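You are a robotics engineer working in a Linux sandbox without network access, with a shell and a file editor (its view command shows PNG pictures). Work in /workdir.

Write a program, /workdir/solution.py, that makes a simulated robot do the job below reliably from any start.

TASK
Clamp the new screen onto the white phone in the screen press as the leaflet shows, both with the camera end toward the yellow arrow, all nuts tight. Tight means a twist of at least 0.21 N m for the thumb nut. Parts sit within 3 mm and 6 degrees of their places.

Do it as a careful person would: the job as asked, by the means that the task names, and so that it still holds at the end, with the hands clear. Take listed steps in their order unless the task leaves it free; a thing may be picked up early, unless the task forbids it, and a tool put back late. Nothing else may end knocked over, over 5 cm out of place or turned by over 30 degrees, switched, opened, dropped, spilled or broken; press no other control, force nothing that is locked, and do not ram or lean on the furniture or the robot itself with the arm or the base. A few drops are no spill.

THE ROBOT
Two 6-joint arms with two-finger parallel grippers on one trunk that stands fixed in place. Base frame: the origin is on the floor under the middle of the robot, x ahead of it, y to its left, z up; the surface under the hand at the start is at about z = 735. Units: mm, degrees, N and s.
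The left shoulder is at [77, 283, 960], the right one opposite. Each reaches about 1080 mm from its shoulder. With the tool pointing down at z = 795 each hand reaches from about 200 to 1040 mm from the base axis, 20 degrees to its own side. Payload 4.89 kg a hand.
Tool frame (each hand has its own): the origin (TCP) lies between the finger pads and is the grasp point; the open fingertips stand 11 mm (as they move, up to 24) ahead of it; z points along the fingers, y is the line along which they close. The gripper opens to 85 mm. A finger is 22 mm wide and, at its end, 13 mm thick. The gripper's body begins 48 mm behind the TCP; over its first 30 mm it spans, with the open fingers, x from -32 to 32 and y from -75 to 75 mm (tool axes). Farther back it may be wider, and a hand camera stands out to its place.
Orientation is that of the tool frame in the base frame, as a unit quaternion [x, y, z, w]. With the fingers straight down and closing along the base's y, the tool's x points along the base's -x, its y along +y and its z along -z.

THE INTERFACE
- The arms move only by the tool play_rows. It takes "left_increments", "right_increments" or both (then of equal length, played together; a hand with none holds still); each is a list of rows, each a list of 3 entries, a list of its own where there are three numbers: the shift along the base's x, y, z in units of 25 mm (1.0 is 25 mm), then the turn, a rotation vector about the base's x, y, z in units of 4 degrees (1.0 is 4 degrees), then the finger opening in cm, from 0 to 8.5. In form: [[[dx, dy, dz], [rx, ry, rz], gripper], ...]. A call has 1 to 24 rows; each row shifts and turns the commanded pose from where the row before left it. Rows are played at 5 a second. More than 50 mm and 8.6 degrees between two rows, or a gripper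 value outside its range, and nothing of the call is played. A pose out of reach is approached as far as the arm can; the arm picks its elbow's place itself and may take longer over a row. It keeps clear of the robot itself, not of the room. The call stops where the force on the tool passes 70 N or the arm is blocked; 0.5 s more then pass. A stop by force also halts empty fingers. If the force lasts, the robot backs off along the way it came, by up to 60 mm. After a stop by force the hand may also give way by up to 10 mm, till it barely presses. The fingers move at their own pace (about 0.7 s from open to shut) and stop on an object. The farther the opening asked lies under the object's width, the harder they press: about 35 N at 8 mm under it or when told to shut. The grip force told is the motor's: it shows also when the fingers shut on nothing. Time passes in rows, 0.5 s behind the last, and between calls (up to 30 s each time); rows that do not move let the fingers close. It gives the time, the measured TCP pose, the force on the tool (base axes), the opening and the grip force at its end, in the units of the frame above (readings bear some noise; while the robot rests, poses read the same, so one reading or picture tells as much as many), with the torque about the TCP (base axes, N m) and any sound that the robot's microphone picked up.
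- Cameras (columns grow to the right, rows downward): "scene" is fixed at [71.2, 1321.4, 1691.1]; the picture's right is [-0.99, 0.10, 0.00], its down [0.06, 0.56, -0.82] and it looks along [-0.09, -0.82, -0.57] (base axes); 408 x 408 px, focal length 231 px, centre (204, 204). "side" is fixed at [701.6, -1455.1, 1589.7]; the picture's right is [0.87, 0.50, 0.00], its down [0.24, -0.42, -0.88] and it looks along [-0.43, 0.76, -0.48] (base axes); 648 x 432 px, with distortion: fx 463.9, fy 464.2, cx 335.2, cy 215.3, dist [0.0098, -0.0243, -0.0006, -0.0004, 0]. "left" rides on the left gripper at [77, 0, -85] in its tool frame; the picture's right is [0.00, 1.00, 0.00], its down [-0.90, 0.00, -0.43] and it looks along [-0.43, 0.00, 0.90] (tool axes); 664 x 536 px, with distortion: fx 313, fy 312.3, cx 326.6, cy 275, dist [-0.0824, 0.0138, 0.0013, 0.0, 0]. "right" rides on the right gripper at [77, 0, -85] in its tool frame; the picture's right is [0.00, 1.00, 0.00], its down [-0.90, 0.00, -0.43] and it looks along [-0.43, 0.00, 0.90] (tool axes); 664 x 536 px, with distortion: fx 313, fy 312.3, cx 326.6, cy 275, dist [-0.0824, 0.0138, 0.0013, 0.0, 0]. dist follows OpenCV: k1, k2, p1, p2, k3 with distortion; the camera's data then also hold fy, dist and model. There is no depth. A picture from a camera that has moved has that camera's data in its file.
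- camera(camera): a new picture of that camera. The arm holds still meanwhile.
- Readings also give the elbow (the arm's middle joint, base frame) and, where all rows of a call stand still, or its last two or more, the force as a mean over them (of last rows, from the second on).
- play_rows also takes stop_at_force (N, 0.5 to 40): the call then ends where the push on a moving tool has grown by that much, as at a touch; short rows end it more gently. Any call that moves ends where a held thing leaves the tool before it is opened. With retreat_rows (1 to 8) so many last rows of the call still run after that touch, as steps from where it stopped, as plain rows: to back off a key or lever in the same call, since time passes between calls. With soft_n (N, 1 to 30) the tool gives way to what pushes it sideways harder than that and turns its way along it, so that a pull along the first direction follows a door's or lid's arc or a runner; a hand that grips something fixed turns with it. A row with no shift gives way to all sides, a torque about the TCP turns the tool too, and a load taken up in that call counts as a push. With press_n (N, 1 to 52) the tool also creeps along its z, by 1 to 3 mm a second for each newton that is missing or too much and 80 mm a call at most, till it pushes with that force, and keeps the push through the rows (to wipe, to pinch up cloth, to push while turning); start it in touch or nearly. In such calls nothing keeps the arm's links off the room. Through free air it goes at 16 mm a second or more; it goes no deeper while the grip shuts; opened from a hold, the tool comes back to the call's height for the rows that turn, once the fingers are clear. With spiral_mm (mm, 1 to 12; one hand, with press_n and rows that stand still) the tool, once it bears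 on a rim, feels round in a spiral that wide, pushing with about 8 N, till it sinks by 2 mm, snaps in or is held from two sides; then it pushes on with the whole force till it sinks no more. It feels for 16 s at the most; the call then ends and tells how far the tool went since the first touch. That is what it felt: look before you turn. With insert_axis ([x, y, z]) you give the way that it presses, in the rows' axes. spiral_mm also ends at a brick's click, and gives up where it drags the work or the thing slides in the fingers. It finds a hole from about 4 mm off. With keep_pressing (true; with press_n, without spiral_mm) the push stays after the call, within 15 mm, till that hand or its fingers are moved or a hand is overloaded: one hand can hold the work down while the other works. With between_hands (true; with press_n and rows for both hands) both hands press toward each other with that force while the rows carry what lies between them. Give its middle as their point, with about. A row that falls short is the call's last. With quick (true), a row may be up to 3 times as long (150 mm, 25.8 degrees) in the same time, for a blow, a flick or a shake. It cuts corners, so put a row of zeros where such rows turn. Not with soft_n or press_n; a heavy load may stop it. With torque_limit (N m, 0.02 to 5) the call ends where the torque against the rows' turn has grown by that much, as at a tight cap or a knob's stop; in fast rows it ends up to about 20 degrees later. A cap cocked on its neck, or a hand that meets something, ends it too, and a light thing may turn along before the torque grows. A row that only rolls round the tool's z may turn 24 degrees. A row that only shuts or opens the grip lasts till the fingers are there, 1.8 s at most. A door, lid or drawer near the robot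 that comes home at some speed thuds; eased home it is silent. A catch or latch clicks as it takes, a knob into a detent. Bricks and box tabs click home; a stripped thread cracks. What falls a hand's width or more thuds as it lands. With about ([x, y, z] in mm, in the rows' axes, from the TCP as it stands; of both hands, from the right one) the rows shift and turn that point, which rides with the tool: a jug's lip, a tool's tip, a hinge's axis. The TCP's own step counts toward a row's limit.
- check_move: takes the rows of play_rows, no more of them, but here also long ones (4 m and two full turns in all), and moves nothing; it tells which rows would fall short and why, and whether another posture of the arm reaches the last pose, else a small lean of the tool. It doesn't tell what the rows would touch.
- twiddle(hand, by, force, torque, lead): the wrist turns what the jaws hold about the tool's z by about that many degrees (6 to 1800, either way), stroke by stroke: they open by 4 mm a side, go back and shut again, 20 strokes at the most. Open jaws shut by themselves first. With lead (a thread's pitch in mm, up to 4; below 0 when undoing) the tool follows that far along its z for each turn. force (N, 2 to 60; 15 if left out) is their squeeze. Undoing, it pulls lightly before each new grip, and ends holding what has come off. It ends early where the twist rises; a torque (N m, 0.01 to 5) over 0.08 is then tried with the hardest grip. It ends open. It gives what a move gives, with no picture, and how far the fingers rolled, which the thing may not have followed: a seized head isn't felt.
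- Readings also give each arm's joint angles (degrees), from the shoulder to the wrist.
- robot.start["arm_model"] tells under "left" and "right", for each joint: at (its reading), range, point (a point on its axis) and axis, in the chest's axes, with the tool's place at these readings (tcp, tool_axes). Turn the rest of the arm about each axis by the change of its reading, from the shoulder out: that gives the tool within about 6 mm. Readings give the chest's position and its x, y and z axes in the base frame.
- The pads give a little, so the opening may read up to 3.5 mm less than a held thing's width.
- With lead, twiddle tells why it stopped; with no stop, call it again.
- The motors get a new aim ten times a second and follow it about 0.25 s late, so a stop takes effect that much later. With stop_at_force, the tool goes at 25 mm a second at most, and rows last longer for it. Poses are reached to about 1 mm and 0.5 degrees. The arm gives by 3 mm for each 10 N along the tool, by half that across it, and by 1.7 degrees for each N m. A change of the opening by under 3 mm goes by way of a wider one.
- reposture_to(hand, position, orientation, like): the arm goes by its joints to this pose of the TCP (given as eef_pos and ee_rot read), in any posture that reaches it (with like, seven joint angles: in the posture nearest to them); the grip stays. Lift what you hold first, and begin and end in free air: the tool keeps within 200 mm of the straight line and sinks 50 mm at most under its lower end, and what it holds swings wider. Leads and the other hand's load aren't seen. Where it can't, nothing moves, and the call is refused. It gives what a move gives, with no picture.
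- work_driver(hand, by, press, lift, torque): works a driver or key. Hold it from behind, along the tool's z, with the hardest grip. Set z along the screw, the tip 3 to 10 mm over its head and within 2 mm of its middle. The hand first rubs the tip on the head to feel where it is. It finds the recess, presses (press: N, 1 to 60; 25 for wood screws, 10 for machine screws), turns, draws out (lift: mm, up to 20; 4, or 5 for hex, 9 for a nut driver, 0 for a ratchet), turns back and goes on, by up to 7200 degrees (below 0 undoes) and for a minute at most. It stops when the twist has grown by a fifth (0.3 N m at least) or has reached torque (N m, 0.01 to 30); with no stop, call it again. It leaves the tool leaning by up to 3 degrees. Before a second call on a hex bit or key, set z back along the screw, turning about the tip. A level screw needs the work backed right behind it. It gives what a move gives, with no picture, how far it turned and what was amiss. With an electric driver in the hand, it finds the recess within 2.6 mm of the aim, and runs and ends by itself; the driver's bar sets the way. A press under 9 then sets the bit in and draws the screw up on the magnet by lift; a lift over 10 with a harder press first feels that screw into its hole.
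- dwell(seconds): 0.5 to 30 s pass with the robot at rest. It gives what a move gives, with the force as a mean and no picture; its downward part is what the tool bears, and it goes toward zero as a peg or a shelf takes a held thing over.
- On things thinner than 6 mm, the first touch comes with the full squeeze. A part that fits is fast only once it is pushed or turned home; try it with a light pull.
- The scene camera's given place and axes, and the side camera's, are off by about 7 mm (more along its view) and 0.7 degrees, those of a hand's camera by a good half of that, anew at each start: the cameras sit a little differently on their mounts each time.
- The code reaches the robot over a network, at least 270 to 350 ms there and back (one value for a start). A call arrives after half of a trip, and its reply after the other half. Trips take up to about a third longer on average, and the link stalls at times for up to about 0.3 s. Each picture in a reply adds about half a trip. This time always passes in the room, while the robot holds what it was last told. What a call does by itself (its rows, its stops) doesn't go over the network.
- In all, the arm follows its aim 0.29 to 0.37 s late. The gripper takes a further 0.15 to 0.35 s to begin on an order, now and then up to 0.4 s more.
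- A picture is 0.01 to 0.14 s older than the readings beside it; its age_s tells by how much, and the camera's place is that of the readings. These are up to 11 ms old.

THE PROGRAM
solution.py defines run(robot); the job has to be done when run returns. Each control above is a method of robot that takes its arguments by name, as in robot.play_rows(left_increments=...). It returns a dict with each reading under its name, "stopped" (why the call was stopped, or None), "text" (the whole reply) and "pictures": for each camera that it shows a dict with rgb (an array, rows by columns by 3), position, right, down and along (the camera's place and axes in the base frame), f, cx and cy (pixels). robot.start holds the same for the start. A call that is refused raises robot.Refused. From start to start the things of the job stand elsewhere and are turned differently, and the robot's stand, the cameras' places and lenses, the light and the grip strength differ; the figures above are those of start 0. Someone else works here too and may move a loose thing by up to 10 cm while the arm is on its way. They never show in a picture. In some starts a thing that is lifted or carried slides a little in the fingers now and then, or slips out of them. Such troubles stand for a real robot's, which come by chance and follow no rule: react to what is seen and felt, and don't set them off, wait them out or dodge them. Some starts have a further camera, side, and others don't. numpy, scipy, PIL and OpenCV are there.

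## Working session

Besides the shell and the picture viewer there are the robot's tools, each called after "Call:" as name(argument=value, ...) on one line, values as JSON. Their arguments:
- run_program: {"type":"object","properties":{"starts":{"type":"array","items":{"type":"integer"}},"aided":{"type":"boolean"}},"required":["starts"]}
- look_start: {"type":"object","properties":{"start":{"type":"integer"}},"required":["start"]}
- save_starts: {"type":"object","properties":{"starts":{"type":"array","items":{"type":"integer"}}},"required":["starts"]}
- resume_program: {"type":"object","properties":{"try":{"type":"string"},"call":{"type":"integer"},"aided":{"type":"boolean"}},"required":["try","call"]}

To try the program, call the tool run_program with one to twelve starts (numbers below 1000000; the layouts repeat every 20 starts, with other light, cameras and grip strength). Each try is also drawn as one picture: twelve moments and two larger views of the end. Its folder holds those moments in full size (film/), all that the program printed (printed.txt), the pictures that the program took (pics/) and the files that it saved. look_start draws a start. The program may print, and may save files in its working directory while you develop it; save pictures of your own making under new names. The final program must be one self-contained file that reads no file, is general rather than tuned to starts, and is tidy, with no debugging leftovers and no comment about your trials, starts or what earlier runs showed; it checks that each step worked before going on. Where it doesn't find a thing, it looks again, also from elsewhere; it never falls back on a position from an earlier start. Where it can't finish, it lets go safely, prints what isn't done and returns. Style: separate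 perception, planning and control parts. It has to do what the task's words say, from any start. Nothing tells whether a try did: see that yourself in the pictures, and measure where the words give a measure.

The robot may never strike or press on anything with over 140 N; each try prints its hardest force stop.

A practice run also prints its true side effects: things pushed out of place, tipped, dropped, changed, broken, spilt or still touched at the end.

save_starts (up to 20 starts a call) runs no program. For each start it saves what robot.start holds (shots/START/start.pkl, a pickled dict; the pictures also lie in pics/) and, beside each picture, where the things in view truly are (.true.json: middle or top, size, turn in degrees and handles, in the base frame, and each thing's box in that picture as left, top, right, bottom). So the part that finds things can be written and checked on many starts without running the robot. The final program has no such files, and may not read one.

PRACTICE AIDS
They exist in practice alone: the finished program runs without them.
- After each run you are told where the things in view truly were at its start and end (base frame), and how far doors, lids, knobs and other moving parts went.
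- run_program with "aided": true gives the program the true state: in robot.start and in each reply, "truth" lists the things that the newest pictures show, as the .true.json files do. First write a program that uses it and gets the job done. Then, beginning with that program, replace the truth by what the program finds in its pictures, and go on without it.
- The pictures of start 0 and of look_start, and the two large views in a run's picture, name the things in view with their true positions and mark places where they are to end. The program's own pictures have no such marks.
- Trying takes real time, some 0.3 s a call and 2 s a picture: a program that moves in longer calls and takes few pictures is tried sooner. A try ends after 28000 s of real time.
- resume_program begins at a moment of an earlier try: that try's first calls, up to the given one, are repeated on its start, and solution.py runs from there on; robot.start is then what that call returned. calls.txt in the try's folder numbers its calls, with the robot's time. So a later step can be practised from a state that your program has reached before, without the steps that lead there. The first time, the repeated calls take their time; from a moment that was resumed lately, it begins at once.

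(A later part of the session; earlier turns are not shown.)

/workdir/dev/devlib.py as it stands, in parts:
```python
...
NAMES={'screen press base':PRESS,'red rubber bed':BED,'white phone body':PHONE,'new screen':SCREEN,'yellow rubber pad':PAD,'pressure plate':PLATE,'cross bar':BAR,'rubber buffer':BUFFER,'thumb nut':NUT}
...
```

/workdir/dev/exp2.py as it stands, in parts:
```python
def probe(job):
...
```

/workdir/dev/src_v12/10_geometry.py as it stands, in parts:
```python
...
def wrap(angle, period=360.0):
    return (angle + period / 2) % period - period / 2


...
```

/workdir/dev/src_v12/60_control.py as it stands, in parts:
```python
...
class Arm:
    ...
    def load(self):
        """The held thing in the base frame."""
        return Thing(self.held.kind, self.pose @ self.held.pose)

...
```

```bash
cd /workdir/dev; cat src/70_job.py; cat dbg.py; cat build.sh
```

```text
# =============================================================================
# Control: looking, handling and the job itself
# =============================================================================

TABLE_HEIGHT = 735.0        # a first guess; the press's measured height replaces it
HIGH = 1060.0               # a height of the TCP that clears all on the table
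FALL_HEIGHTS = (28.0, 42.0, 56.0, 70.0)


class Scout:
    """Takes a hand's camera around and keeps the bench up to date."""

    def __init__(self, robot, arms):
        self.rounds = 0
        self.bench = Bench(self.locate_mat(robot, arms))

    @staticmethod
    def locate_mat(robot, arms):
        pictures = robot.start["pictures"]
        views = [View(pictures["scene"])] + [arm.view_of(pictures[arm.side]) for arm in arms]
        for arm, heading in itertools.product(arms, (0, 60, -60, 0)):
            mat = find_mat(views, TABLE_HEIGHT + MAT.height)
            if mat:
                return mat
            arm.move(Pose(downward(heading), arm.aim.p))
            views.append(arm.look())
        raise Setback("the mat with the press is not to be seen")

    @staticmethod
    def look_from(arm, choices):
        """A view from the first reachable pose of each list."""
        views = []
        for poses in choices:
            pose = next((pose for pose in poses if arm.reaches(pose) and arm.can_follow(*arm.way_to(pose))), None)
            if pose:
                arm.move(*arm.way_to(pose))
                views.append(arm.look())
        return views

    def survey(self, arm, heights=()):
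        """Look the whole mat over, and the press from three sides."""
        bench = self.bench
        for _ in range(4):
            views = self.look_from(arm, survey_viewpoints(bench.mat, self.rounds))
            self.rounds += 1
            if not bench.find_press(views):
                bench.lay_mat(find_mat(views, bench.level) or bench.mat)
                continue
            views += self.look_from(arm, press_viewpoints(bench.press))
            if bench.measure_press(views) if arm.mount.calibrated else bench.calibrate(arm.mount, views):
                bench.measure_mat(views)
                bench.loose = [thing for thing in bench.loose if thing.quality > 0.8]
                bench.update(views, heights)
                return
        raise Setback("the press is not to be seen")

    def glance(self, arm):
        """Bring what the camera sees from here up to date."""
        view, bench = arm.look(), self.bench
        if share_in_sight(Thing(PRESS, bench.press), view) > 0.7 and not bench.measure_press([view]):
            raise Setback("the press is not where it was")
        bench.update([view])

    def check_seat(self, arm, seat):
        """Look down on a seat; gives the part in it."""
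        view = arm.look()
        part = self.bench.placed(seat).body(0.5)
        seen = self.bench.measure_press([view], [part]) and self.bench.seen_in(seat, [view])
        if not seen:
            raise Setback(f"the {seat.kind.name} is not seen in its place")
        return seen


class Handler:
    """What one arm does with the parts."""

    def __init__(self, arm, bench):
        self.arm, self.bench = arm, bench

    def hover(self, grasp):
        self.arm.asked_opening = grasp.opening
        self.arm.move(*self.arm.way_to(grasp.hover(self.bench.level)))

    def rise(self):
        """Straight up, slowly at first, until the hand clears the press."""
        arm, height = self.arm, self.bench.level + HOVER_HEIGHT
        if arm.aim.p[2] < height + 20:
            steps = [arm.aim.raised(6), arm.aim.raised(12), arm.aim.raised(24)]
            arm.move(*steps, arm.aim.at_height(max(height, arm.aim.p[2] + 45)))

    def reach_down(self, grasp):
        """Put the open fingers on both sides of the thing; for a shallow hold, feel for what it lies on."""
        arm, name, shallow = self.arm, grasp.thing.kind.name, grasp.depth < 3.6
        if arm.asked_opening != grasp.opening:
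            arm.grip(grasp.opening)
        arm.move(grasp.standoff().at_height(arm.aim.p[2]))
        if arm.feel(grasp.standoff(), 5, step=4):
            raise Setback(f"the hand met something on its way down to the {name}")
        arm.settle(grasp.standoff(), 0.7)
        if arm.feel(grasp.pose.advanced(grasp.swing + 1.5 if shallow else 0), 4):
            depth = (grasp.level_with_top.inverse() @ arm.pose).p[2] + tip_reach(grasp.opening)
            if depth < min(0.4 * grasp.depth, grasp.depth - 2):
                raise Setback(f"the fingers did not get down beside the {name}")
            arm.move(arm.pose.advanced((1.0 if shallow else -0.2) - grasp.swing))
        elif abs((grasp.pose.inverse() @ arm.pose).p[2]) > 0.8:
            arm.move(grasp.pose)

    def pick(self, grasp):
        arm, kind = self.arm, grasp.thing.kind
        self.bench.failed_grasps.append((grasp.thing, grasp.pose))      # until it has worked
        self.reach_down(grasp)
        arm.grip(kind.width - 9)
        if not arm.grips(kind):
            raise Setback(f"the fingers did not close on the {kind.name}")
        arm.held = grasp.held()
        arm.held.pose.p = (arm.pose.inverse() @ grasp.face).p * [1, 0, 1]
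        if all(arm.feel(grasp.pose.raised(10), 12, step=4) for _ in range(2)):
            arm.held = None
            raise Setback(f"the {kind.name} does not come up")
        self.bench.loose.remove(grasp.thing)
        self.bench.failed_grasps.pop()

    def carry(self, goals, rise):
        """Take the held thing to at least `rise` above the best of the tool poses; gives that pose."""
        arm, terrain = self.arm, Terrain(self.bench)
        for goal in sorted(goals, key=arm.effort):
            above = goal.raised(rise)
            if arm.reaches(goal) and arm.reaches(above):
                hang = max(pose.p[2] - arm.held.kind.body(pose @ arm.held.pose)[:, 2].min() for pose in (arm.aim, goal))
                hang = max(hang, tip_reach(arm.opening)) + 0.05 * arm.held.kind.length      # a long part may droop
                path = carrying_path(arm.waypoints([above], 35), hang, terrain)
                if arm.can_follow(*path[::4], goal):
                    arm.move(*path)
                    return goal
        return None

    def release(self):
        arm = self.arm
        width, arm.held = arm.held.kind.width, None
        arm.grip(width + 9)
        self.rise()

    def set_aside(self, origin, rise=18.0):
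        """Lay the held thing down on a free spot of the mat, away from `origin`."""
        arm, bench, kind = self.arm, self.bench, self.arm.held.kind
        for _ in range(3):
            for spot in free_spots(kind, origin, bench):
                places = [Thing(kind, spot), Thing(kind, spot.nudged(HALF_TURN))]
                goal = self.carry([goal for place in places for goal in tool_poses_for(arm.held, place)], rise)
                if goal:
                    break
            else:
                break
            if not arm.feel(goal.raised(12), 4, step=4):
                arm.feel(goal.raised(-4), 4)
                bench.loose.append(Thing(kind, arm.load().pose, MIN_QUALITY))
                return self.release()
            bench.unexplained |= bench.grid.cover(kind.body(spot, 20))
            self.rise()
        raise Setback(f"there is no room to lay the {kind.name} down")

    def lay_down_here(self):
        """Lower the held thing onto whatever is below it, and let go."""
        self.arm.feel(self.arm.aim.at_height(self.bench.level), 4, step=4)
        self.release()

    def aim_at(self, seat):
        """Measure the held part and the press in one picture; gives the tool pose that seats the part."""
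        arm, bench, kind = self.arm, self.bench, seat.kind
        view = arm.look()
        spread = (4, 1, 1, 1, 2, 3) if kind.is_round else (5, 1.5, 4, 4, 5, 2)
        seen = fit_pose(kind, arm.load().pose, [view], spread, WIDE[1:])
        if seen.quality < 0.7:
            seen = max(seen, fit_pose(kind, arm.load().pose, [view], LOOSE, (16, 11) + WIDE), key=lambda t: t.quality)
        if seen.quality < 0.55:
            raise Setback(f"the {kind.name} is not seen in the fingers")
        arm.held = Thing(kind, arm.pose.inverse() @ seen.pose)
        if not bench.measure_press([view], [seen.body(1)]):
            raise Setback("the press is not where it was")
        goal = min(tool_poses_for(arm.held, bench.placed(seat)), key=lambda pose: pose.gap_to(arm.pose)[1])
        if goal.tilt < 2:
            goal = Pose(downward(goal.heading), goal.p)
            goal = goal.shifted(bench.placed(seat).pose.p - goal.apply(laid_flat(arm.held).p))
        if not hand_clears(goal, kind, bench):
            raise Setback(f"the {kind.name} sits too far askew in the fingers")
        return goal

    def push_home(self, goal, enough):
        """Lower the held part until at most `enough` is left, or as far as it goes; gives what is left."""
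        arm = self.arm
        for _ in range(4):
            before = arm.pose.p[2]
            arm.feel(arm.aim.at_height(goal.p[2] - 2.5), 10)
            left = arm.pose.p[2] - goal.p[2]
            if left < enough or before - arm.pose.p[2] < 1:
                break
        return left

    def insert(self, seat):
        """Bring the held part into its seat, a nut onto its thread; the fingers keep hold of it."""
        arm, kind = self.arm, seat.kind
        bottom = seat.pose.p[2] - kind.height
        entry = (GUIDE.height if kind in LAYERS else STUD.height) - bottom + 2
        home = THREAD_ENTRY if kind is NUT else 0.0
        if not self.carry(tool_poses_for(arm.held, self.bench.placed(seat)), STUD.height - bottom + 7):
            raise Setback(f"the {arm.side} arm cannot bring the {kind.name} to its place")
        goal = self.aim_at(seat)
        for attempt in range(3):
            if kind in LAYERS or attempt or goal.tilt > 2 or np.linalg.norm((goal.p - arm.pose.p)[:2]) > 4:
                arm.move(goal.at_height(max(arm.aim.p[2], goal.p[2] + entry + 2)), goal.raised(entry + 2), step=15)
                goal = self.aim_at(seat)
            arm.settle(goal.raised(entry))
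            left = self.push_home(goal, home + 1.5)
            if attempt and left > max(home + 2.5, entry - 6):
                arm.feel_for_hole()
                left = self.push_home(goal, home + 1.5)
            if left < home + 2.5:
                return
            arm.move(arm.aim.at_height(goal.p[2] + entry + 2), step=6)
        raise Setback(f"the {kind.name} does not go into its place")

    def screw(self, depth, torque):
        """Turn the nut between the fingers down by `depth`, or until it resists with the torque,
        and rise from it. Gives the angle turned if it resisted, else None."""
        wanted, turned, stopped = 360 * depth / THREAD_PITCH, 0.0, None
        while wanted - turned > 20 and not stopped:
            rolled, stopped = self.arm.twiddle(min(wanted - turned, 1800), torque)
            turned += rolled
            if "twist" not in (stopped or "") and (stopped or rolled < 1):
                raise Setback(f"the thumb nut could not be turned: {stopped}")
        self.rise()
        return turned if stopped else None


class Job:
    """The leaflet's steps in their order, each checked and, if need be, tried again."""

    ATTEMPTS = 7
    SNUG, TIGHT = 0.08, 0.3         # N m
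    STAYED_PUT = 30.0               # the fingers may roll that far on a nut that is tight already

    def __init__(self, robot):
        self.robot = robot
        self.arms = [Arm(robot, "right"), Arm(robot, "left")]      # the working one first
        self.seats = seats()
        self.tight = False
        self.scout = self.bench = None

    @property
    def arm(self):
        return self.arms[0]

    @property
    def hand(self):
        return Handler(self.arm, self.bench)

    def run(self):
        self.scout = Scout(self.robot, self.arms)
        self.bench = self.scout.bench
        if self.bench.mat.p[1] > 0:
            self.arms.reverse()
        self.park(self.arms[1])
        for seat in self.seats:
            self.persist(self.fit_nut if seat.kind is NUT else self.fit_part, seat)
        self.tighten_nuts()

    def left_undone(self):
        mounted = self.bench.mounted if self.bench else []
        steps = [f"fit the {seat.kind.name}" for seat in self.seats if seat not in mounted]
        return steps + ([] if self.tight else ["tighten the nuts"])

    def gateway(self):
        """A high pose over the mat, by which an arm comes and goes."""
        return Pose(downward(0), (min(self.bench.mat.p[0], 550), self.bench.mat.p[1], HIGH))

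    def park(self, arm):
        if arm is self.arm:
            arm.move(self.gateway().at_height(max(arm.aim.p[2], self.bench.level + HOVER_HEIGHT + 30)), self.gateway())
        arm.move(*arm.way_to(Pose(downward(0), (450, 560 * np.sign(arm.chain.points[0, 1]), HIGH + 20))))
        arm.parked = True

    def change_arms(self):
        self.park(self.arm)
        self.arms.reverse()
        self.arm.parked = False
        self.arm.move(self.gateway(), self.gateway().at_height(self.bench.level + HOVER_HEIGHT + 30))
        if not self.arm.mount.calibrated:
            self.scout.survey(self.arm)

    def persist(self, step, seat):
        """Do a step; after a setback, take stock and begin it anew."""
        for attempt in range(self.ATTEMPTS):
            try:
                if attempt:
                    self.take_stock(seat)
                return step(seat)
            except (Setback, self.robot.Refused) as setback:
                print(f"Setback with the {seat.kind.name}: {setback}")
        raise Setback(f"no success with the {seat.kind.name} in {self.ATTEMPTS} attempts")

    def get_clear(self):
        """Empty the hand and take it up from the bench."""
        arm = self.arm
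        if arm.squeeze > 8 and not arm.held:
            arm.grip(min(arm.opening + 9, FULL_OPENING))
        self.hand.rise()
        if arm.held:
            self.hand.set_aside(self.bench.press, rise=CLUTTER_HEIGHT)

    def take_stock(self, seat):
        """Get clear and look everything over; the part may have dropped into its seat, or anywhere."""
        bench = self.bench
        self.get_clear()
        self.arm.asked_opening = FULL_OPENING
        self.scout.survey(self.arm, FALL_HEIGHTS)
        if seat not in bench.mounted and bench.seen_in(seat, bench.views):
            bench.mount(seat)

    def fetch(self, seat):
        """Take the part for a seat in hand, first moving whatever is in its way."""
        bench, moved, surveyed, looked = self.bench, [], False, False
        for _ in range(20):
            if not bench.of_kind(seat.kind) and not surveyed:
                self.scout.survey(self.arm)
                surveyed = True
            arm, grasp, leads_to_seat = next_pick(bench.placed(seat), self.arms, bench, moved)
            if grasp is None:
                break
            if arm is not self.arm:
                self.change_arms()
            elif not (looked and arm.is_near(grasp.pose)):
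                self.hand.hover(grasp)
                self.scout.glance(arm)
                looked = True
            else:
                self.hand.pick(grasp)
                if leads_to_seat:
                    return
                self.hand.set_aside(grasp.thing.pose)
                self.scout.glance(arm)
                moved.append(grasp.thing.kind)
                surveyed = False
        raise Setback("it is not to be found within reach")

    def fit_part(self, seat):
        if seat not in self.bench.mounted:
            self.fetch(seat)
            self.hand.insert(seat)
            self.hand.release()
            self.scout.check_seat(self.arm, seat)
            self.bench.mount(seat)

    def fit_nut(self, seat):
        """Run a nut down until it nearly bears; any farther, it would lever up the bar's other end."""
        if seat not in self.bench.mounted:
            self.fetch(seat)
            self.hand.insert(seat)
            self.hand.screw(THREAD_ENTRY - 0.4, self.SNUG)
        else:
            self.hand.hover(self.grasp_on(self.bench.placed(seat)))
        for _ in range(3):
            nut = self.scout.check_seat(self.arm, seat)
            self.bench.mount(seat)
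            height = nut.pose.p[2] - self.bench.placed(seat).pose.p[2]
            if height < 2.2:
                return
            self.turn_nut(nut, min(height, THREAD_ENTRY) - 1, self.SNUG)
        raise Setback("it does not run down its thread")

    def grasp_on(self, nut):
        grasp = best_grasp(self.arm, [Thing(NUT, nut.pose.levelled())], self.bench)
        if grasp is None:
            raise Setback("the fingers have no room beside it")
        return grasp

    def turn_nut(self, nut, depth, torque):
        self.hand.reach_down(self.grasp_on(nut))
        return self.hand.screw(depth, torque)

    def tighten(self, seat):
        """Turn a mounted nut tight; gives the angle that took."""
        self.hand.hover(self.grasp_on(self.bench.placed(seat)))
        turned = self.turn_nut(self.scout.check_seat(self.arm, seat), 3.0, self.TIGHT)
        if turned is None:
            raise Setback("it does not draw tight")
        return turned

    def tighten_nuts(self):
        """Go round crosswise until no nut gives any more, since each one eases its neighbours."""
        nuts = [seat for seat in self.seats if seat.kind is NUT]
        for _ in range(3):
            if max([self.persist(self.tighten, seat) for seat in nuts]) < self.STAYED_PUT:
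                break
        self.tight = True

    def withdraw(self):
        """Leave the bench with empty hands."""
        try:
            self.get_clear()
        except Setback:
            if self.arm.held:
                self.hand.lay_down_here()
        self.park(self.arm)


def run(robot):
    job = Job(robot)
    try:
        job.run()
    except (Setback, robot.Refused) as setback:
        print(f"Stopped: {setback}. Not done: {', '.join(job.left_undone())}.")
    else:
        print("The screen is clamped onto the phone and all four nuts are tight.")
    if job.bench:
        try:
            job.withdraw()
        except (Setback, robot.Refused) as setback:
            print(f"The hand could not be drawn back: {setback}.")

import pickle,time,traceback,re
np.set_printoptions(precision=2,suppress=True,linewidth=170)
_log=open('log.txt','w');_n=[0];_calls=[0];_J=[None]
def ps(p): return f"({p.p[0]:.1f},{p.p[1]:.1f},{p.p[2]:.1f}) y{p.yaw:.1f} t{p.tilt:.1f}"
def log(*a): print(*a,file=_log,flush=True)
def _extra(a): return [l for l in a.reply['text'].split('\n') if not l.startswith(('left','right','chest','clock','stopped'))] or ''
def st(a,tag): log(f"  [{tag}] #{_calls[0]} t={a.reply['clock']} {ps(a.pose)} F{a.force} w={a.opening} g={a.reply[a.side+'_gripper_force']}", (a.reply['stopped'] or '')[:60 if 'changed by' in (a.reply['stopped'] or '') else 300], _extra(a))
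class _R:
    def __init__(s,r): s._r=r;s.start=r.start;s.Refused=r.Refused
    def __getattr__(s,k):
        f=getattr(s._r,k)
        def g(**kw):
            _calls[0]+=1;o=f(**kw)
            if k=='camera':
                _n[0]+=1;a=[a for a in _J[0].arms if a.side==kw['camera']][0];b=_J[0].bench
                pickle.dump({**a.reply,**o,'mount':a.mount.values,'press':(b.press.R,b.press.p) if b and b.press else None,'held':(a.held.kind.name,a.held.pose.R,a.held.pose.p) if a.held else None},open(f'v{_n[0]:03d}.pkl','wb'))
            if k!='check_move' and k!='camera' and any('sound' in x or 'hear' in x for x in o): log('    SOUND',_calls[0],[(x,o[x]) for x in o if 'sound' in x or 'hear' in x])
            if k=='check_move' and any('fall short' in x for x in o): log('    check_move:',o['text'][:200].replace('\n',' '))
            return o
        return g
def _wrap(cls,name,after=None,before=None):
    f=getattr(cls,name)
    def g(s,*a,**k):
        if before: before(s,*a,**k)
        r=f(s,*a,**k)
        if after: after(s,r,*a,**k)
        return r
    setattr(cls,name,g)
def _things(b): return '; '.join(f'{t.kind.name[:6]} {ps(t.pose)} q{t.quality:.2f}' for t in b.loose)
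_wrap(Job,'__init__',lambda s,r,*a:_J.__setitem__(0,s))
_wrap(Job,'persist',before=lambda s,step,seat:log(f'== {step.__name__} {seat.kind.name} #{_calls[0]} t={s.arm.reply["clock"]}'))
_wrap(Job,'change_arms',before=lambda s:log('CHANGE ARMS'))
_wrap(Job,'take_stock',before=lambda s,seat:st(s.arm,'TAKE STOCK'))
_wrap(Scout,'survey',lambda s,r,arm,*a:log(f'  survey {arm.side} pic{_n[0]} press {ps(s.bench.press)} mount {arm.mount.values-arm.mount.nominal} unexpl {int(s.bench.unexplained.sum()*2.25)}\n     ',_things(s.bench)))
_wrap(Scout,'check_seat',lambda s,r,arm,seat:log(f'  seat pic{_n[0]} q{r.quality:.2f} {ps(s.bench.placed(seat).pose.inverse()@r.pose)}'))
_wrap(Handler,'hover',lambda s,r,g:log(f'  hover pic{_n[0]+1} {g.thing.kind.name} {ps(g.thing.pose)} h{g.pose.heading:.0f}'))
_wrap(Handler,'reach_down',lambda s,r,g:st(s.arm,f'down dz={(g.pose.inverse()@s.arm.pose).p}'),lambda s,g:log(f'  grasp {g.thing.kind.name} {ps(g.thing.pose)} q{g.thing.quality:.2f} h{g.pose.heading:.0f} held{g.held().pose.p} tilt{g.pose.tilt:.0f} open{g.opening:.0f} depth{g.depth:.1f} cost{g.cost:.1f}'))
_wrap(Handler,'pick',lambda s,r,g:st(s.arm,'picked'))
_wrap(Handler,'set_aside',lambda s,r,o,**k:log('  set aside',ps(s.bench.loose[-1].pose)))
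_h=[None]
_wrap(Handler,'aim_at',lambda s,r,seat:log(f'  aim pic{_n[0]} held {s.arm.held.pose.p} d{(_h[0].inverse()@s.arm.held.pose).p}{turn_vector((_h[0].inverse()@s.arm.held.pose).R)} q{_q[-2:]} dpress {s.bench.press.p-_h[1].p}'),lambda s,seat:_h.__setitem__(slice(None),[s.arm.held.pose,s.bench.press]))
_wrap(Handler,'push_home',lambda s,r,g,e:st(s.arm,f'pushed {s.arm.pose.p-g.p}'))
_wrap(Arm,'feel',lambda s,r,g,f,**k:r and st(s,f'  touch{f} left {s.pose.p[2]-g.p[2]:.1f}'))
_wrap(Arm,'feel_for_hole',lambda s,r:st(s,'spiral'))
_wrap(Arm,'twiddle',lambda s,r,by,k:st(s,f'twiddle {by:.0f} {k} T{s.reply[s.side+"_torque"]}'))
_wrap(Arm,'settle',lambda s,r,g,*a:(_calls[0]-_c0[0]>3 or np.linalg.norm(s.pose.p-g.p)>1) and log(f'    settle n={_calls[0]-_c0[0]} {s.pose.p-g.p}'),lambda s,g,*a:_c0.__setitem__(0,_calls[0]));_c0=[0]
_wrap(Arm,'trim',before=lambda s:s.aim.gap_to(s.pose)[0]>3.5 and log(f'    off #{_calls[0]} {s.pose.p-s.aim.p} F{s.force}'))
_wrap(Scout,'glance',lambda s,r,arm:log(f'    glance pic{_n[0]} n={len(s.bench.loose)}'))
_q=[];_fp=fit_pose
def fit_pose(*a,**k):
    r=_fp(*a,**k);_q.append(round(float(r.quality),2));del _q[:-4];return r
_si=Setback.__init__
def _sinit(s,m): _si(s,m);log(f'!! SETBACK #{_calls[0]} pic{_n[0]} q{_q}',m)
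Setback.__init__=_sinit
_run=run
def run(robot):
    try:_run(_R(robot))
    except Exception: log(traceback.format_exc());raise
    log('END',_calls[0],_n[0],_J[0].arm.reply['clock'])
cd /workdir/dev; cat src/*.py "$@" > /workdir/solution.py; python -m pyflakes /workdir/solution.py 2>/dev/null; python -c "import ast;ast.parse(open('/workdir/solution.py').read())"
```

```bash
cd /workdir/dev; bash build.sh; cat devlib.py show.py t24.py t17.py; ls; ls ../shots | tr '\n' ' '; ls ../runs | tr '\n' ' '
```

```text
import glob,pickle,json,sys,time
for _f in sorted(glob.glob('/workdir/dev/src/[1-9]*.py')): exec(compile(open(_f).read(),_f,'exec'))
np.set_printoptions(precision=2,suppress=True,linewidth=170)
def loadv(f,mounts):
    o=pickle.load(open(f,'rb'));h=list(o['pictures'])[0];p=o['pictures'][h]
    tool=Pose(Rotation.from_quat(o[h+'_ee_rot']).as_matrix(),o[h+'_eef_pos'])
    if h not in mounts: mounts[h]=Mount(p,tool)
    v=View(p,tool,o[h+'_grip_width'],mounts[h]);v.o=o;v.name=f.split('/')[-1];return v
def ps(p): return f"({p.p[0]:.1f},{p.p[1]:.1f},{p.p[2]:.1f}) yaw {p.yaw:.1f} tilt {p.tilt:.1f}"
def draw(v,items=(),k=1,crop=None,mask=True):
    im=np.clip(v.image[:,:,::-1],0,255).astype(np.uint8).copy()
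    im=cv2.resize(im,None,fx=k,fy=k,interpolation=cv2.INTER_CUBIC)
    if mask:
        cs,_=cv2.findContours(cv2.resize(v.free,None,fx=k,fy=k,interpolation=cv2.INTER_NEAREST),cv2.RETR_LIST,cv2.CHAIN_APPROX_NONE);cv2.drawContours(im,cs,-1,(255,0,255),1)
    for kind,pose in items:
        for a in v.project(pose.apply(kind.edges[:,:3])): cv2.circle(im,tuple(np.round((a+.5)*k-.5).astype(int)),1,(0,255,0),-1)
    if crop: im=im[int(crop[1]*k):int(crop[3]*k),int(crop[0]*k):int(crop[2]*k)]
    return im
def grid(L,n):
    L=list(L)
    while len(L)%n:L.append(np.zeros_like(L[0]))
    return np.vstack([np.hstack(L[i:i+n]) for i in range(0,len(L),n)])
NAMES={'screen press base':PRESS,'red rubber bed':BED,'white phone body':PHONE,'new screen':SCREEN,'yellow rubber pad':PAD,'pressure plate':PLATE,'cross bar':BAR,'rubber buffer':BUFFER,'thumb nut':NUT}
def truth_pose(t):
    k=NAMES[t['name']];c=t['centre']
    return k,Pose.level(c[0],c[1],751 if k is PRESS else c[2]+k.height/2,t['yaw']+90)
def loadrun(d,cal=True):
    m={};V=[loadv(f,m) for f in sorted(glob.glob(d+'/v*.pkl'))];T=[]
    for v in V:
        for t in v.o['truth']:
            if t['name'] in NAMES and not any(u['name']==t['name'] and np.linalg.norm(np.subtract(u['centre'],t['centre']))<5 for u in T):T.append(t)
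    T=[truth_pose(t) for t in T];press=[p for k,p in T if k is PRESS][0]
    if cal:press=fit_pose(PRESS,press,V[4:7],(20,20,10,.01,.01,10),(14,10)+WIDE,mount=V[0].mount).pose
    return V,T,press
RUNS=sorted(glob.glob('/workdir/runs/00[89]_*'))
from devlib import *
KINDS={k.name:k for k in PARTS}
def lv(run,n):
    m={};v=loadv(f'/workdir/runs/{run}/v{n:03d}.pkl',m);v.mount.values=v.o['mount'];v.press=Pose(*v.o['press']) if v.o.get('press') else None
    h=v.o.get('held');v.held=Thing(KINDS[h[0]],v.tool@Pose(h[1],h[2])) if h else None
    return v
if __name__=='__main__':
    ims=[]
    for a in sys.argv[1:]:
        r,ns=a.split(':');r=glob.glob(f'/workdir/runs/{r.replace("_","_start")}')[0].split('/')[-1]
        for n in ns.split(','):
            im=draw(lv(r,int(n)),mask=False);cv2.putText(im,f'{r} {n}',(5,525),0,.7,(0,255,255),2);ims.append(im)
    im=grid(ims,min(3,len(ims)));k=min(1,1400/im.shape[1]);cv2.imwrite('/tmp/a.png',cv2.resize(im,None,fx=k,fy=k,interpolation=cv2.INTER_AREA))
from show import *
class FakeRobot:
    def __init__(s,n): s.start=pickle.load(open(f'/workdir/shots/{n%20}/start.pkl','rb'))
    def check_move(s,**k): return {}
def bench_from(run,ns,mounted=0,heights=()):
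    V=[lv(run,n) for n in ns]
    b=Bench(find_mat(V[:4],737));b.press=V[-1].press;b.mounted=seats()[:mounted]
    b.measure_press(V);b.measure_mat(V);b.update(V,heights);return b,V
def things(b):
    for t in b.loose: print('  ',t.kind.name,ps(t.pose),f'q{t.quality:.2f}')
def gs(g): return f'{g.thing.kind.name} h{g.pose.heading:.0f} o{g.held().pose.p[0]:.0f} tilt{g.pose.tilt:.0f} r{g.held().pose.tilt:.0f} g{(g.opening-g.thing.kind.width)/2:.1f} d{g.depth:.1f} c{g.cost:.1f}'
if __name__=='__main__':
    b,V=bench_from('012_start111',range(16,23),2)
    v=lv('012_start111',23);b.update([v]);things(b)
    for t in b.loose:
        if t.kind in (PAD,SCREEN):
            print(t.kind.name,[c.kind.name for c in b.covers(t)])
            for g in sorted(grasps_of(t,b),key=lambda g:g.cost)[:6]:print(gs(g))
    print([t.kind.name for t in obstacles_to(SCREEN,b)])
from devlib import *
class FakeRobot:
    def __init__(s,n): s.start=pickle.load(open(f'/workdir/shots/{n%20}/start.pkl','rb'))
    def check_move(s,**k): return {}
def hits_box(g,b):
    m=Pose.level(*b.mat.p,wrap(b.mat.yaw,180));p=m.inverse().apply(g.pose.advanced(tip_reach(g.thing.kind.width)).apply(swept_by_hand(g.thing.kind.width,g.opening)))
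    inside=(p[:,1]<-BOXY)&(p[:,0]>BOXX[0])&(p[:,0]<BOXX[1])&(p[:,2]<73)
    return (-BOXY-p[inside,1]).max() if inside.any() else 0
BOXY,BOXX=278,(-45,74)
for d in RUNS[int(sys.argv[1]):int(sys.argv[2])]:
    V,T,press=loadrun(d,cal=False)
    b=Bench(find_mat(V[:4],737));b.find_press(V[:4]);b.calibrate(V[0].mount,V[:7]);b.measure_mat(V[:7]);b.update(V[:7])
    if d[-2:]=='44':print('mat',ps(b.mat))
    r=FakeRobot(int(d[-2:]));arms=[Arm(r,'right'),Arm(r,'left')]
    if b.mat.p[1]>0:arms.reverse()
    for a in arms:a.aim=a.aim.at_height(860)
    out=[];t0=time.time()
    for seat in seats():
        moved=[]
        for _ in range(7):
            a,g,is_part=next_pick(b.placed(seat),arms,b,moved)
            if g is None: out.append(f'NO {seat.kind.name}'*bool(b.of_kind(seat.kind)));break
            h=hits_box(g,b)
            if a is not arms[0]:arms.reverse();out.append('SWITCH')
            if g.cost>5 or not is_part or h or b.failures_at(g.thing):out.append(f'{g.thing.kind.name[:6]}{"" if is_part else "*"}(h{g.pose.heading:.0f} o{g.held().pose.p[0]:.0f} r{g.held().pose.tilt:.0f} g{(g.opening-g.thing.kind.width)/2:.0f} d{g.depth:.1f} c{g.cost:.0f}){f"BOX{h:.0f}"*bool(h)}')
            if h: b.failed_grasps.append((g.thing,g.pose));continue
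            b.loose.remove(g.thing)
            if is_part:
                goal=tool_poses_for(g.held(),b.placed(seat))[0]
                if goal.tilt>1.5:out.append(f'TILT {goal.tilt}')
                if not hand_clears(goal,seat.kind,b):out.append(f'UNCLEAR {seat.kind.name} {g.held().pose.p[0]:.0f}')
                break
            sp=free_spots(g.thing.kind,g.thing.pose,b)[0];b.loose.append(Thing(g.thing.kind,sp));moved.append(g.thing.kind)
            if not b.of_kind(seat.kind):break
        b.mounted.append(seat)
    print(d[-2:],arms[0].side,f'{time.time()-t0:.0f}s',*out)
a.txt
b.txt
base.py
build.sh
collect.py
collect2.py
cols.pkl
core0.py
dbg.py
devlib.py
diag.py
draft.py
exp2.py
exp2b.py
exp_track.py
geo0.py
layouts.png
layouts.py
m2.py
m3.py
m_press.py
o.png
rep.sh
sheet.py
sheet0.png
sheet1.png
sheet2.png
sheet3.png
show.py
src
src_v10
src_v12
starts.txt
t1.py
t10.py
t11.py
t12.py
t13.py
t14.py
t15.py
t16.py
t17.py
t18.py
t2.py
t20.py
t21.py
t22.py
t23.py
t24.py
t25.py
t26.py
t27.py
t3.py
t4.py
t5.py
t6.py
t7.py
t8.py
t9.py
v.png
v2.png
x0.npy
0 1 10 11 12 13 14 15 16 17 18 19 2 3 4 5 6 7 8 9 002_start0 003_start0 004_start0 005_start21 005_start24 005_start26 005_start39 006_start27 007_start23 007_start33 008_start40 008_start41 008_start42 008_start43 008_start44 008_start45 008_start46 008_start47 008_start48 008_start49 009_start50 009_start52 009_start54 009_start56 009_start57 009_start58 009_start59 010_start60 010_start62 010_start64 010_start78 011_start60 012_start100 012_start101 012_start102 012_start103 012_start104 012_start105 012_start106 012_start107 012_start108 012_start109 012_start110 012_start111 013_start1 013_start2 013_start3 013_start4 013_start5 013_start8 
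```

```bash
cd /workdir/dev; cat exp2.py; cat t27.py; grep -h "twiddle" ../runs/012_start10[0-3]/log.txt | cut -c1-330 | tail -40
```

```text
def probe(job):
    arm=job.arm;res={}
    arm.move(*arm.way_to(Pose(downward(0),(420,0,900))))
    for pitch in (0,15,30,-15):
      for heading in range(-180,180,45):
        for y in range(-330,331,55):
            goals=[Pose(downward(heading,pitch),(x,y,762)) for x in range(340,179,-10)]
            poses=arm.waypoints([goals[0]],600,90)+goals[1:]
            try: r=job.robot._r.check_move(**{arm.side+'_increments':arm.rows(poses)})
            except Exception as e: r={'text':'REFUSED '+str(e)}
            res[heading,pitch,y]=(len(poses)-len(goals),r)
      pickle.dump((arm.side,res),open('probe.pkl','wb'))
def track(job,variants):
    arm=job.arm;rng=np.random.default_rng(1)
    for k in range(16):
      for v in variants:
        goal=Pose(downward(rng.uniform(-100,100)),(rng.uniform(320,420),rng.uniform(-80,80),880))
        arm.move(Pose(downward(goal.heading+rng.uniform(-30,30)),goal.p+[rng.uniform(50,150),rng.uniform(-150,150),45]))
        arm.move(goal.raised(40));E=[]
        rec=lambda:E.append(np.round(arm.pose.p-goal.p,1).tolist())
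        if v in (0,3):
            arm.move(goal.raised(2),step=15);arm.settle(goal);rec()
        else:
            hs=(10,7.5,5,2.5,0) if v==1 else np.arange(10.5,-.1,-1.5)
            for h in hs: arm.move(goal.raised(h),step=15);rec()
        if v==3:
            for h in (1.5,3,4.5): arm.feel(goal.raised(-h),10);rec()
        else:
            for h in (3,8): arm.feel(arm.aim.at_height(goal.p[2]-h),10);rec()
        log('TRACK',v,E)
def drops(job):
    b=job.bench;job.scout.survey(job.arm);arm=job.arm;rng=np.random.default_rng(2)
    for t in [t for t in b.loose if t.kind.is_round]:
        try:
            g=best_grasp(arm,[t],b)
            if not g: continue
            job.hand.hover(g);job.scout.glance(arm)
            t=min(b.of_kind(t.kind),key=lambda u:np.linalg.norm(u.pose.p-t.pose.p));g=best_grasp(arm,[t],b)
            job.hand.pick(g)
            spot=free_spots(PAD,t.pose,b)[0];h=b.level+115
            a=arm.aim.at_height(h);e=Pose(arm.aim.R,(*spot.p[:2],h));d=(e.p-a.p);d=d/np.linalg.norm(d)
            arm.move(a,e.shifted(-d*70));arm.held=None;arm.asked_opening=t.kind.width+6
            arm.move(e.shifted(d*20),step=30);job.scout.glance(arm);log('DROP',t.kind.name,ps(spot),_things(b))
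        except Setback as e: log('fail',e);job.get_clear()
    job.scout.survey(job.arm)
KEYS=__KEYS__
def _jobrun(job):
    job.scout=Scout(job.robot,job.arms);job.bench=job.scout.bench
    n=min(KEYS,key=lambda k:np.abs(np.subtract(KEYS[k],job.robot.start['left_eef_pos'])).sum())
    if job.bench.mat.p[1]>0 and n!=8: job.arms.reverse()
    job.park(job.arms[1])
    if n==8: probe(job)
    elif n==1: track(job,(0,3))
    elif n==2: track(job,(1,2))
    else: drops(job)
    job.withdraw=lambda:None
Job.run=_jobrun
from show import *
ims=[]
for run,pts in (('013_start3',[(372,-137,750),(375,-185,749),(467,-215,746),(406,-126,744)]),('013_start5',[(461,-181,746)])):
    for p in pts:
        for n in (22,23,25,26,28):
            v=lv(run,n);u=v.project(np.array([p],float))[0]
            im=cv2.getRectSubPix(v.image[:,:,::-1].astype(np.uint8),(80,64),(float(np.clip(u[0],0,660)),float(np.clip(u[1],0,530))))
            ims.append(cv2.resize(im,None,fx=3,fy=3,interpolation=cv2.INTER_CUBIC))
cv2.imwrite('/tmp/a.png',grid(ims,5))
  [twiddle 864 0.3 T[0.04, -0.03, 0.02]] #417 t=1306.3 (383.8,-155.8,821.5) y-174.2 t1.2 F[ 0.2  0.3 -0.3] w=40.4 g=0.0 the twist at the wrist rose to the torque asked for ['fingers rolled: 630.0', 'strokes: 6']
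  [twiddle 864 0.3 T[-0.01, -0.03, -0.01]] #428 t=1384.7 (456.0,-155.3,822.0) y60.3 t0.4 F[-0.1  0.4  0.5] w=38.8 g=0.1 the twist at the wrist rose to the torque asked for ['fingers rolled: 670.0', 'strokes: 8']
  [twiddle 864 0.3 T[0.01, -0.03, -0.01]] #439 t=1475.0 (383.3,-63.5,821.2) y-125.3 t1.0 F[-0.2 -0.5  0.2] w=39.5 g=0.2 the twist at the wrist rose to the torque asked for ['fingers rolled: 700.0', 'strokes: 8']
  [twiddle 864 0.3 T[0.0, 0.02, 0.01]] #448 t=1501.4 (455.3,-63.3,820.8) y-145.7 t0.4 F[ 0.   0.1 -0.1] w=38.9 g=0.1 the twist at the wrist rose to the torque asked for ['fingers rolled: 9.0', 'strokes: 2']
  [twiddle 864 0.3 T[0.05, -0.02, 0.01]] #457 t=1527.8 (383.3,-155.9,822.0) y-156.9 t0.0 F[ 0.6 -0.3 -0.9] w=40.8 g=0.1 the twist at the wrist rose to the torque asked for ['fingers rolled: 9.0', 'strokes: 2']
  [twiddle 864 0.3 T[0.0, -0.01, 0.01]] #469 t=1558.2 (455.6,-155.5,821.3) y-163.7 t0.3 F[ 0.8  0.7 -0.4] w=39.4 g=0.0 the twist at the wrist rose to the torque asked for ['fingers rolled: 1.0', 'strokes: 2']
  [twiddle 864 0.3 T[-0.01, -0.03, 0.01]] #478 t=1586.0 (384.0,-63.6,819.9) y-166.4 t0.3 F[-0.1  0.   0.7] w=41.6 g=0.1 the twist at the wrist rose to the torque asked for ['fingers rolled: 20.0', 'strokes: 2']
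  [twiddle 1541 0.08 T[0.01, 0.03, 0.0]] #315 t=647.5 (350.9,24.1,826.7) y75.2 t0.5 F[ 0.4 -0.2  0.2] w=38.8 g=0.1  ['fingers rolled: 1080.0', 'strokes: 7']
  [twiddle 461 0.08 T[-0.02, -0.02, 0.04]] #316 t=687.4 (350.9,24.1,825.8) y154.3 t0.7 F[-0.2  0.4  0.1] w=38.8 g=0.0  ['fingers rolled: 461.0', 'strokes: 4']
  [twiddle 1541 0.08 T[0.02, 0.0, -0.01]] #336 t=785.6 (282.4,-69.6,826.3) y72.4 t1.0 F[0.  0.5 0.4] w=40.0 g=0.0  ['fingers rolled: 1080.0', 'strokes: 7']
  [twiddle 461 0.08 T[-0.02, 0.01, 0.02]] #337 t=825.8 (282.5,-70.3,825.2) y151.9 t1.2 F[-0.6  0.5 -0.7] w=38.7 g=0.1  ['fingers rolled: 461.0', 'strokes: 4']
  [twiddle 1541 0.08 T[0.01, -0.01, -0.04]] #356 t=922.6 (353.5,-68.2,825.7) y59.7 t0.7 F[-0.2 -0.4 -0.3] w=38.9 g=0.0  ['fingers rolled: 1060.0', 'strokes: 7']
  [twiddle 481 0.08 T[0.02, 0.02, 0.0]] #357 t=963.2 (353.6,-67.7,824.0) y119.1 t0.7 F[ 0.1 -0.6  0.3] w=38.9 g=0.0  ['fingers rolled: 481.0', 'strokes: 4']
  [twiddle 1541 0.08 T[0.04, 0.01, -0.02]] #383 t=1070.3 (278.9,22.2,826.1) y75.2 t0.2 F[ 0.3 -0.6 -0.6] w=40.2 g=0.0  ['fingers rolled: 1080.0', 'strokes: 7']
  [twiddle 461 0.08 T[-0.01, -0.02, -0.01]] #384 t=1109.9 (279.2,21.7,825.0) y154.6 t0.8 F[ 0.2 -0.3 -0.4] w=38.8 g=0.0  ['fingers rolled: 461.0', 'strokes: 4']
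  [twiddle 864 0.3 T[0.0, 0.0, 0.03]] #395 t=1197.3 (350.8,24.1,822.2) y-110.9 t0.9 F[ 0.5  0.8 -0.3] w=41.2 g=0.1 the twist at the wrist rose to the torque asked for ['fingers rolled: 747.0', 'strokes: 8']
  [twiddle 864 0.3 T[0.0, -0.02, 0.02]] #406 t=1264.3 (281.8,-70.1,822.4) y-163.0 t0.5 F[-1.2  0.3  0.8] w=41.8 g=0.0 the twist at the wrist rose to the torque asked for ['fingers rolled: 621.0', 'strokes: 6']
  [twiddle 864 0.3 T[0.0, -0.02, 0.03]] #419 t=1334.9 (353.4,-68.0,822.8) y153.2 t0.2 F[0.6 0.4 0. ] w=42.0 g=0.0 it turns too hard, or the strokes slip, at about 0.24 N m ['fingers rolled: 599.0', 'strokes: 6']
  [twiddle 864 0.3 T[-0.03, 0.0, -0.01]] #450 t=1412.7 (353.6,-68.1,821.0) y-146.2 t0.3 F[-0.8  0.1  0.5] w=40.8 g=0.0 the twist at the wrist rose to the torque asked for ['fingers rolled: 171.0', 'strokes: 4']
  [twiddle 864 0.3 T[0.02, -0.01, -0.02]] #461 t=1490.7 (278.7,21.8,821.3) y-169.1 t0.4 F[ 0.5  0.  -0.6] w=40.5 g=0.1 the twist at the wrist rose to the torque asked for ['fingers rolled: 743.0', 'strokes: 7']
  [twiddle 864 0.3 T[-0.02, 0.0, 0.0]] #470 t=1517.1 (350.9,23.8,820.9) y-111.0 t0.1 F[ 0.4 -0.8  0.6] w=40.0 g=0.0 the twist at the wrist rose to the torque asked for ['fingers rolled: 1.0', 'strokes: 2']
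  [twiddle 864 0.3 T[-0.02, -0.04, 0.02]] #483 t=1547.6 (281.7,-70.1,821.5) y-119.4 t0.2 F[ 0.1 -0.2  0.1] w=38.7 g=0.0 the twist at the wrist rose to the torque asked for ['fingers rolled: 1.0', 'strokes: 2']
  [twiddle 864 0.3 T[0.01, 0.03, 0.03]] #492 t=1573.6 (354.1,-67.7,821.7) y-145.2 t0.2 F[-0.6 -0.2 -0.5] w=40.6 g=0.1 the twist at the wrist rose to the torque asked for ['fingers rolled: 9.0', 'strokes: 2']
  [twiddle 864 0.3 T[-0.02, 0.0, -0.01]] #504 t=1603.6 (278.9,21.5,820.3) y-130.5 t0.1 F[ 0.2 -0.4 -0.9] w=40.0 g=0.1 the twist at the wrist rose to the torque asked for ['fingers rolled: 8.0', 'strokes: 2']
  [twiddle 1541 0.08 T[-0.02, 0.0, 0.01]] #423 t=894.5 (420.4,62.4,825.7) y3.0 t0.8 F[-0.1  0.1 -0.4] w=38.9 g=0.0  ['fingers rolled: 1040.0', 'strokes: 7']
  [twiddle 501 0.08 T[0.02, 0.0, 0.02]] #424 t=935.8 (420.3,62.3,824.2) y42.5 t0.7 F[ 0.5  1.3 -0.3] w=38.9 g=0.0  ['fingers rolled: 501.0', 'strokes: 4']
  [twiddle 1541 0.08 T[0.0, -0.01, 0.01]] #447 t=1037.5 (344.1,-26.0,826.6) y-14.8 t0.6 F[-0.2  0.3  0.3] w=42.0 g=0.0  ['fingers rolled: 1020.0', 'strokes: 7']
  [twiddle 521 0.08 T[-0.01, 0.02, -0.01]] #448 t=1078.5 (344.2,-26.2,825.1) y4.5 t0.4 F[ 0.5 -0.3  0.2] w=42.0 g=0.0  ['fingers rolled: 521.0', 'strokes: 4']
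  [twiddle 1541 0.08 T[-0.01, 0.02, -0.01]] #471 t=1182.7 (416.1,-29.7,826.8) y-8.1 t0.7 F[-0.7  0.5  0.5] w=41.6 g=0.0  ['fingers rolled: 1050.0', 'strokes: 7']
  [twiddle 491 0.08 T[0.05, -0.01, 0.02]] #472 t=1223.6 (416.2,-29.6,825.2) y40.7 t0.9 F[-0.1 -0.5  0.4] w=41.6 g=0.0  ['fingers rolled: 491.0', 'strokes: 4']
  [twiddle 1541 0.08 T[-0.02, 0.03, 0.02]] #495 t=1328.3 (348.0,66.1,826.6) y-7.1 t0.7 F[ 0.2 -0.5  0.3] w=38.9 g=0.0  ['fingers rolled: 1060.0', 'strokes: 7']
  [twiddle 481 0.08 T[0.03, 0.02, 0.0]] #496 t=1370.5 (348.6,66.0,825.1) y52.3 t1.1 F[ 0.2 -0.1  0.1] w=38.9 g=0.1  ['fingers rolled: 481.0', 'strokes: 4']
  [twiddle 864 0.3 T[-0.02, -0.03, 0.03]] #508 t=1451.8 (420.3,62.0,821.5) y92.6 t0.7 F[-0.2 -0.9 -0.4] w=40.9 g=0.0 the twist at the wrist rose to the torque asked for ['fingers rolled: 732.0', 'strokes: 7']
  [twiddle 864 0.3 T[0.0, -0.01, 0.01]] #518 t=1517.5 (343.7,-25.8,822.5) y82.5 t0.9 F[ 0.   0.2 -1. ] w=39.0 g=0.2 the twist at the wrist rose to the torque asked for ['fingers rolled: 600.0', 'strokes: 6']
  [twiddle 864 0.3 T[0.0, -0.02, 0.02]] #528 t=1604.7 (415.7,-29.2,822.3) y166.4 t0.6 F[-0.3  0.4  0.3] w=39.0 g=0.1 the twist at the wrist rose to the torque asked for ['fingers rolled: 701.0', 'strokes: 9']
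  [twiddle 864 0.3 T[-0.02, -0.02, -0.03]] #537 t=1691.3 (348.6,66.1,822.1) y129.2 t0.3 F[-0.7 -0.3 -0.3] w=39.0 g=0.1 the twist at the wrist rose to the torque asked for ['fingers rolled: 734.0', 'strokes: 8']
  [twiddle 864 0.3 T[0.01, -0.03, -0.04]] #549 t=1720.4 (420.2,62.6,821.3) y135.8 t0.1 F[-0.2 -0.4  0.1] w=40.0 g=0.0 the twist at the wrist rose to the torque asked for ['fingers rolled: 1.0', 'strokes: 2']
  [twiddle 864 0.3 T[0.01, 0.03, -0.01]] #558 t=1746.8 (343.6,-25.8,821.6) y81.1 t0.4 F[ 0.4 -0.3  0.1] w=41.7 g=0.0 the twist at the wrist rose to the torque asked for ['fingers rolled: 8.0', 'strokes: 2']
  [twiddle 864 0.3 T[0.0, -0.01, 0.02]] #568 t=1775.4 (416.0,-29.8,821.2) y121.7 t0.3 F[-0.6 -0.8 -0.2] w=40.0 g=0.1 the twist at the wrist rose to the torque asked for ['fingers rolled: 0.0', 'strokes: 2']
  [twiddle 864 0.3 T[0.04, 0.02, -0.03]] #579 t=1804.8 (348.4,66.1,821.7) y112.4 t0.2 F[ 0.2 -0.1  0.5] w=39.4 g=0.1 the twist at the wrist rose to the torque asked for ['fingers rolled: 0.0', 'strokes: 2']
```

```bash
cd /workdir/dev; cat > t28.py <<'E'
from devlib import *
import re
rows=[]
for n in range(20):
    T={}
    for f in glob.glob(f'/workdir/shots/{n}/pics/*.true.json'):
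        d=json.load(open(f))
        L=d if isinstance(d,list) else d.get('things',d)
        for t in L:
            if t['name'] in NAMES: T[(t['name'],tuple(np.round(t['centre'])))]=t
    near=sorted(T.values(),key=lambda t:t['centre'][0])[:3]
    pr=[t for t in T.values() if 'press base' in t['name']][0]
    print(n,'press',np.round(pr['centre'][:2]),'|',' ; '.join(f"{t['name'][:10]} {np.round(t['centre'][:2])} y{wrap(t['yaw']+90,180):.0f}" for t in near))
E
python t28.py; python - <<'E'
import pickle
side,res=pickle.load(open('/workdir/runs/013_start8/probe.pkl','rb'))
k=(0,0,-275);print(res[k]);print(res[0,0,0]);print(res[90,0,0]['text'] if isinstance(res[90,0,0],dict) else res[90,0,0])
E
```

```text
0 press [433.  14.] | rubber buf [ 310. -113.] y19 ; thumb nut [326. 138.] y2 ; thumb nut [ 352. -172.] y78
1 press [ 420. -110.] | rubber buf [350. 119.] y-18 ; thumb nut [ 352. -294.] y-10 ; thumb nut [ 402. -267.] y-72
2 press [316. -23.] | thumb nut [ 225. -143.] y58 ; rubber buf [274.  77.] y-51 ; thumb nut [ 283. -150.] y-45
3 press [382.  18.] | thumb nut [ 310. -204.] y-34 ; cross bar [323. 243.] y-45 ; rubber buf [367. 125.] y-21
4 press [395. -38.] | new screen [349. 125.] y2 ; thumb nut [ 365. -182.] y-69 ; cross bar [374. 161.] y5
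5 press [377. -50.] | thumb nut [ 307. -219.] y83 ; cross bar [348. 200.] y50 ; rubber buf [ 353. -184.] y87
6 press [369. -75.] | thumb nut [ 259. -271.] y-34 ; cross bar [292. 119.] y0 ; thumb nut [ 315. -220.] y28
7 press [377.   0.] | thumb nut [ 298. -221.] y76 ; cross bar [343. 133.] y-29 ; thumb nut [ 344. -151.] y-82
8 press [322. -13.] | cross bar [229. 219.] y84 ; rubber buf [235. 119.] y-82 ; thumb nut [ 249. -119.] y62
9 press [377.  50.] | rubber buf [ 319. -117.] y57 ; thumb nut [343. -66.] y4 ; cross bar [367. 286.] y-5
10 press [412.  -8.] | thumb nut [ 398. -130.] y8 ; red rubber [405. 222.] y87 ; screen pre [412.  -8.] y1
11 press [339.  34.] | rubber buf [227. 252.] y-86 ; thumb nut [ 269. -217.] y-51 ; red rubber [316. 172.] y11
12 press [427.   0.] | rubber buf [312. 146.] y-54 ; thumb nut [ 347. -231.] y44 ; rubber buf [351.  96.] y5
13 press [390. -41.] | rubber buf [257.  72.] y55 ; rubber buf [292. 156.] y82 ; rubber buf [ 304. -194.] y-84
14 press [332.  -9.] | rubber buf [253. 173.] y-90 ; cross bar [275. 119.] y17 ; rubber buf [276. 209.] y-13
15 press [327.   0.] | rubber buf [253. -92.] y-12 ; rubber buf [260. 177.] y-14 ; thumb nut [ 320. -110.] y-40
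16 press [370. -36.] | thumb nut [ 284. -179.] y2 ; cross bar [308. 177.] y-68 ; rubber buf [321.  92.] y-50
17 press [321.   3.] | thumb nut [ 232. -257.] y16 ; rubber buf [ 233. -186.] y-48 ; thumb nut [ 270. -108.] y-89
18 press [325.  58.] | thumb nut [ 224. -202.] y44 ; thumb nut [250. -62.] y-42 ; rubber buf [276. 165.] y30
19 press [627.   0.] | rubber buf [503. -67.] y20 ; rubber buf [509. 149.] y30 ; thumb nut [ 534. -233.] y19
(1, {'stopped': None, 'text': "right hand would fall short: row 5, 6, 7, 8, 9, 10, 11, 12, 13, 14, 15, 16, 17 (row 5: the arm would meet the robot's body; short by 9.0 mm and 0.0 degrees; no clear posture reaches the last pose from here; it does with the tool turned by [0.0, 30.0, 0.0] degrees about the base axes)", 'right hand would fall short': "row 5, 6, 7, 8, 9, 10, 11, 12, 13, 14, 15, 16, 17 (row 5: the arm would meet the robot's body; short by 9.0 mm and 0.0 degrees; no clear posture reaches the last pose from here; it does with the tool turned by [0.0, 30.0, 0.0] degrees about the base axes)", 'pictures': {}})
(1, {'stopped': None, 'text': "right hand would fall short: row 17 (row 17: the arm would meet the robot's body; short by 4.0 mm and 0.0 degrees; no clear posture reaches the last pose from here; it does with the tool turned by [-11.0, 11.0, 0.0] degrees about the base axes)", 'right hand would fall short': "row 17 (row 17: the arm would meet the robot's body; short by 4.0 mm and 0.0 degrees; no clear posture reaches the last pose from here; it does with the tool turned by [-11.0, 11.0, 0.0] degrees about the base axes)", 'pictures': {}})
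(1, {'stopped': None, 'text': "right hand would fall short: row 12, 13, 14, 15, 16, 17 (row 12: the arm would meet the robot's body; short by 10.0 mm and 0.0 degrees; no clear posture reaches the last pose from here)", 'right hand would fall short': "row 12, 13, 14, 15, 16, 17 (row 12: the arm would meet the robot's body; short by 10.0 mm and 0.0 degrees; no clear posture reaches the last pose from here)", 'pictures': {}})
```

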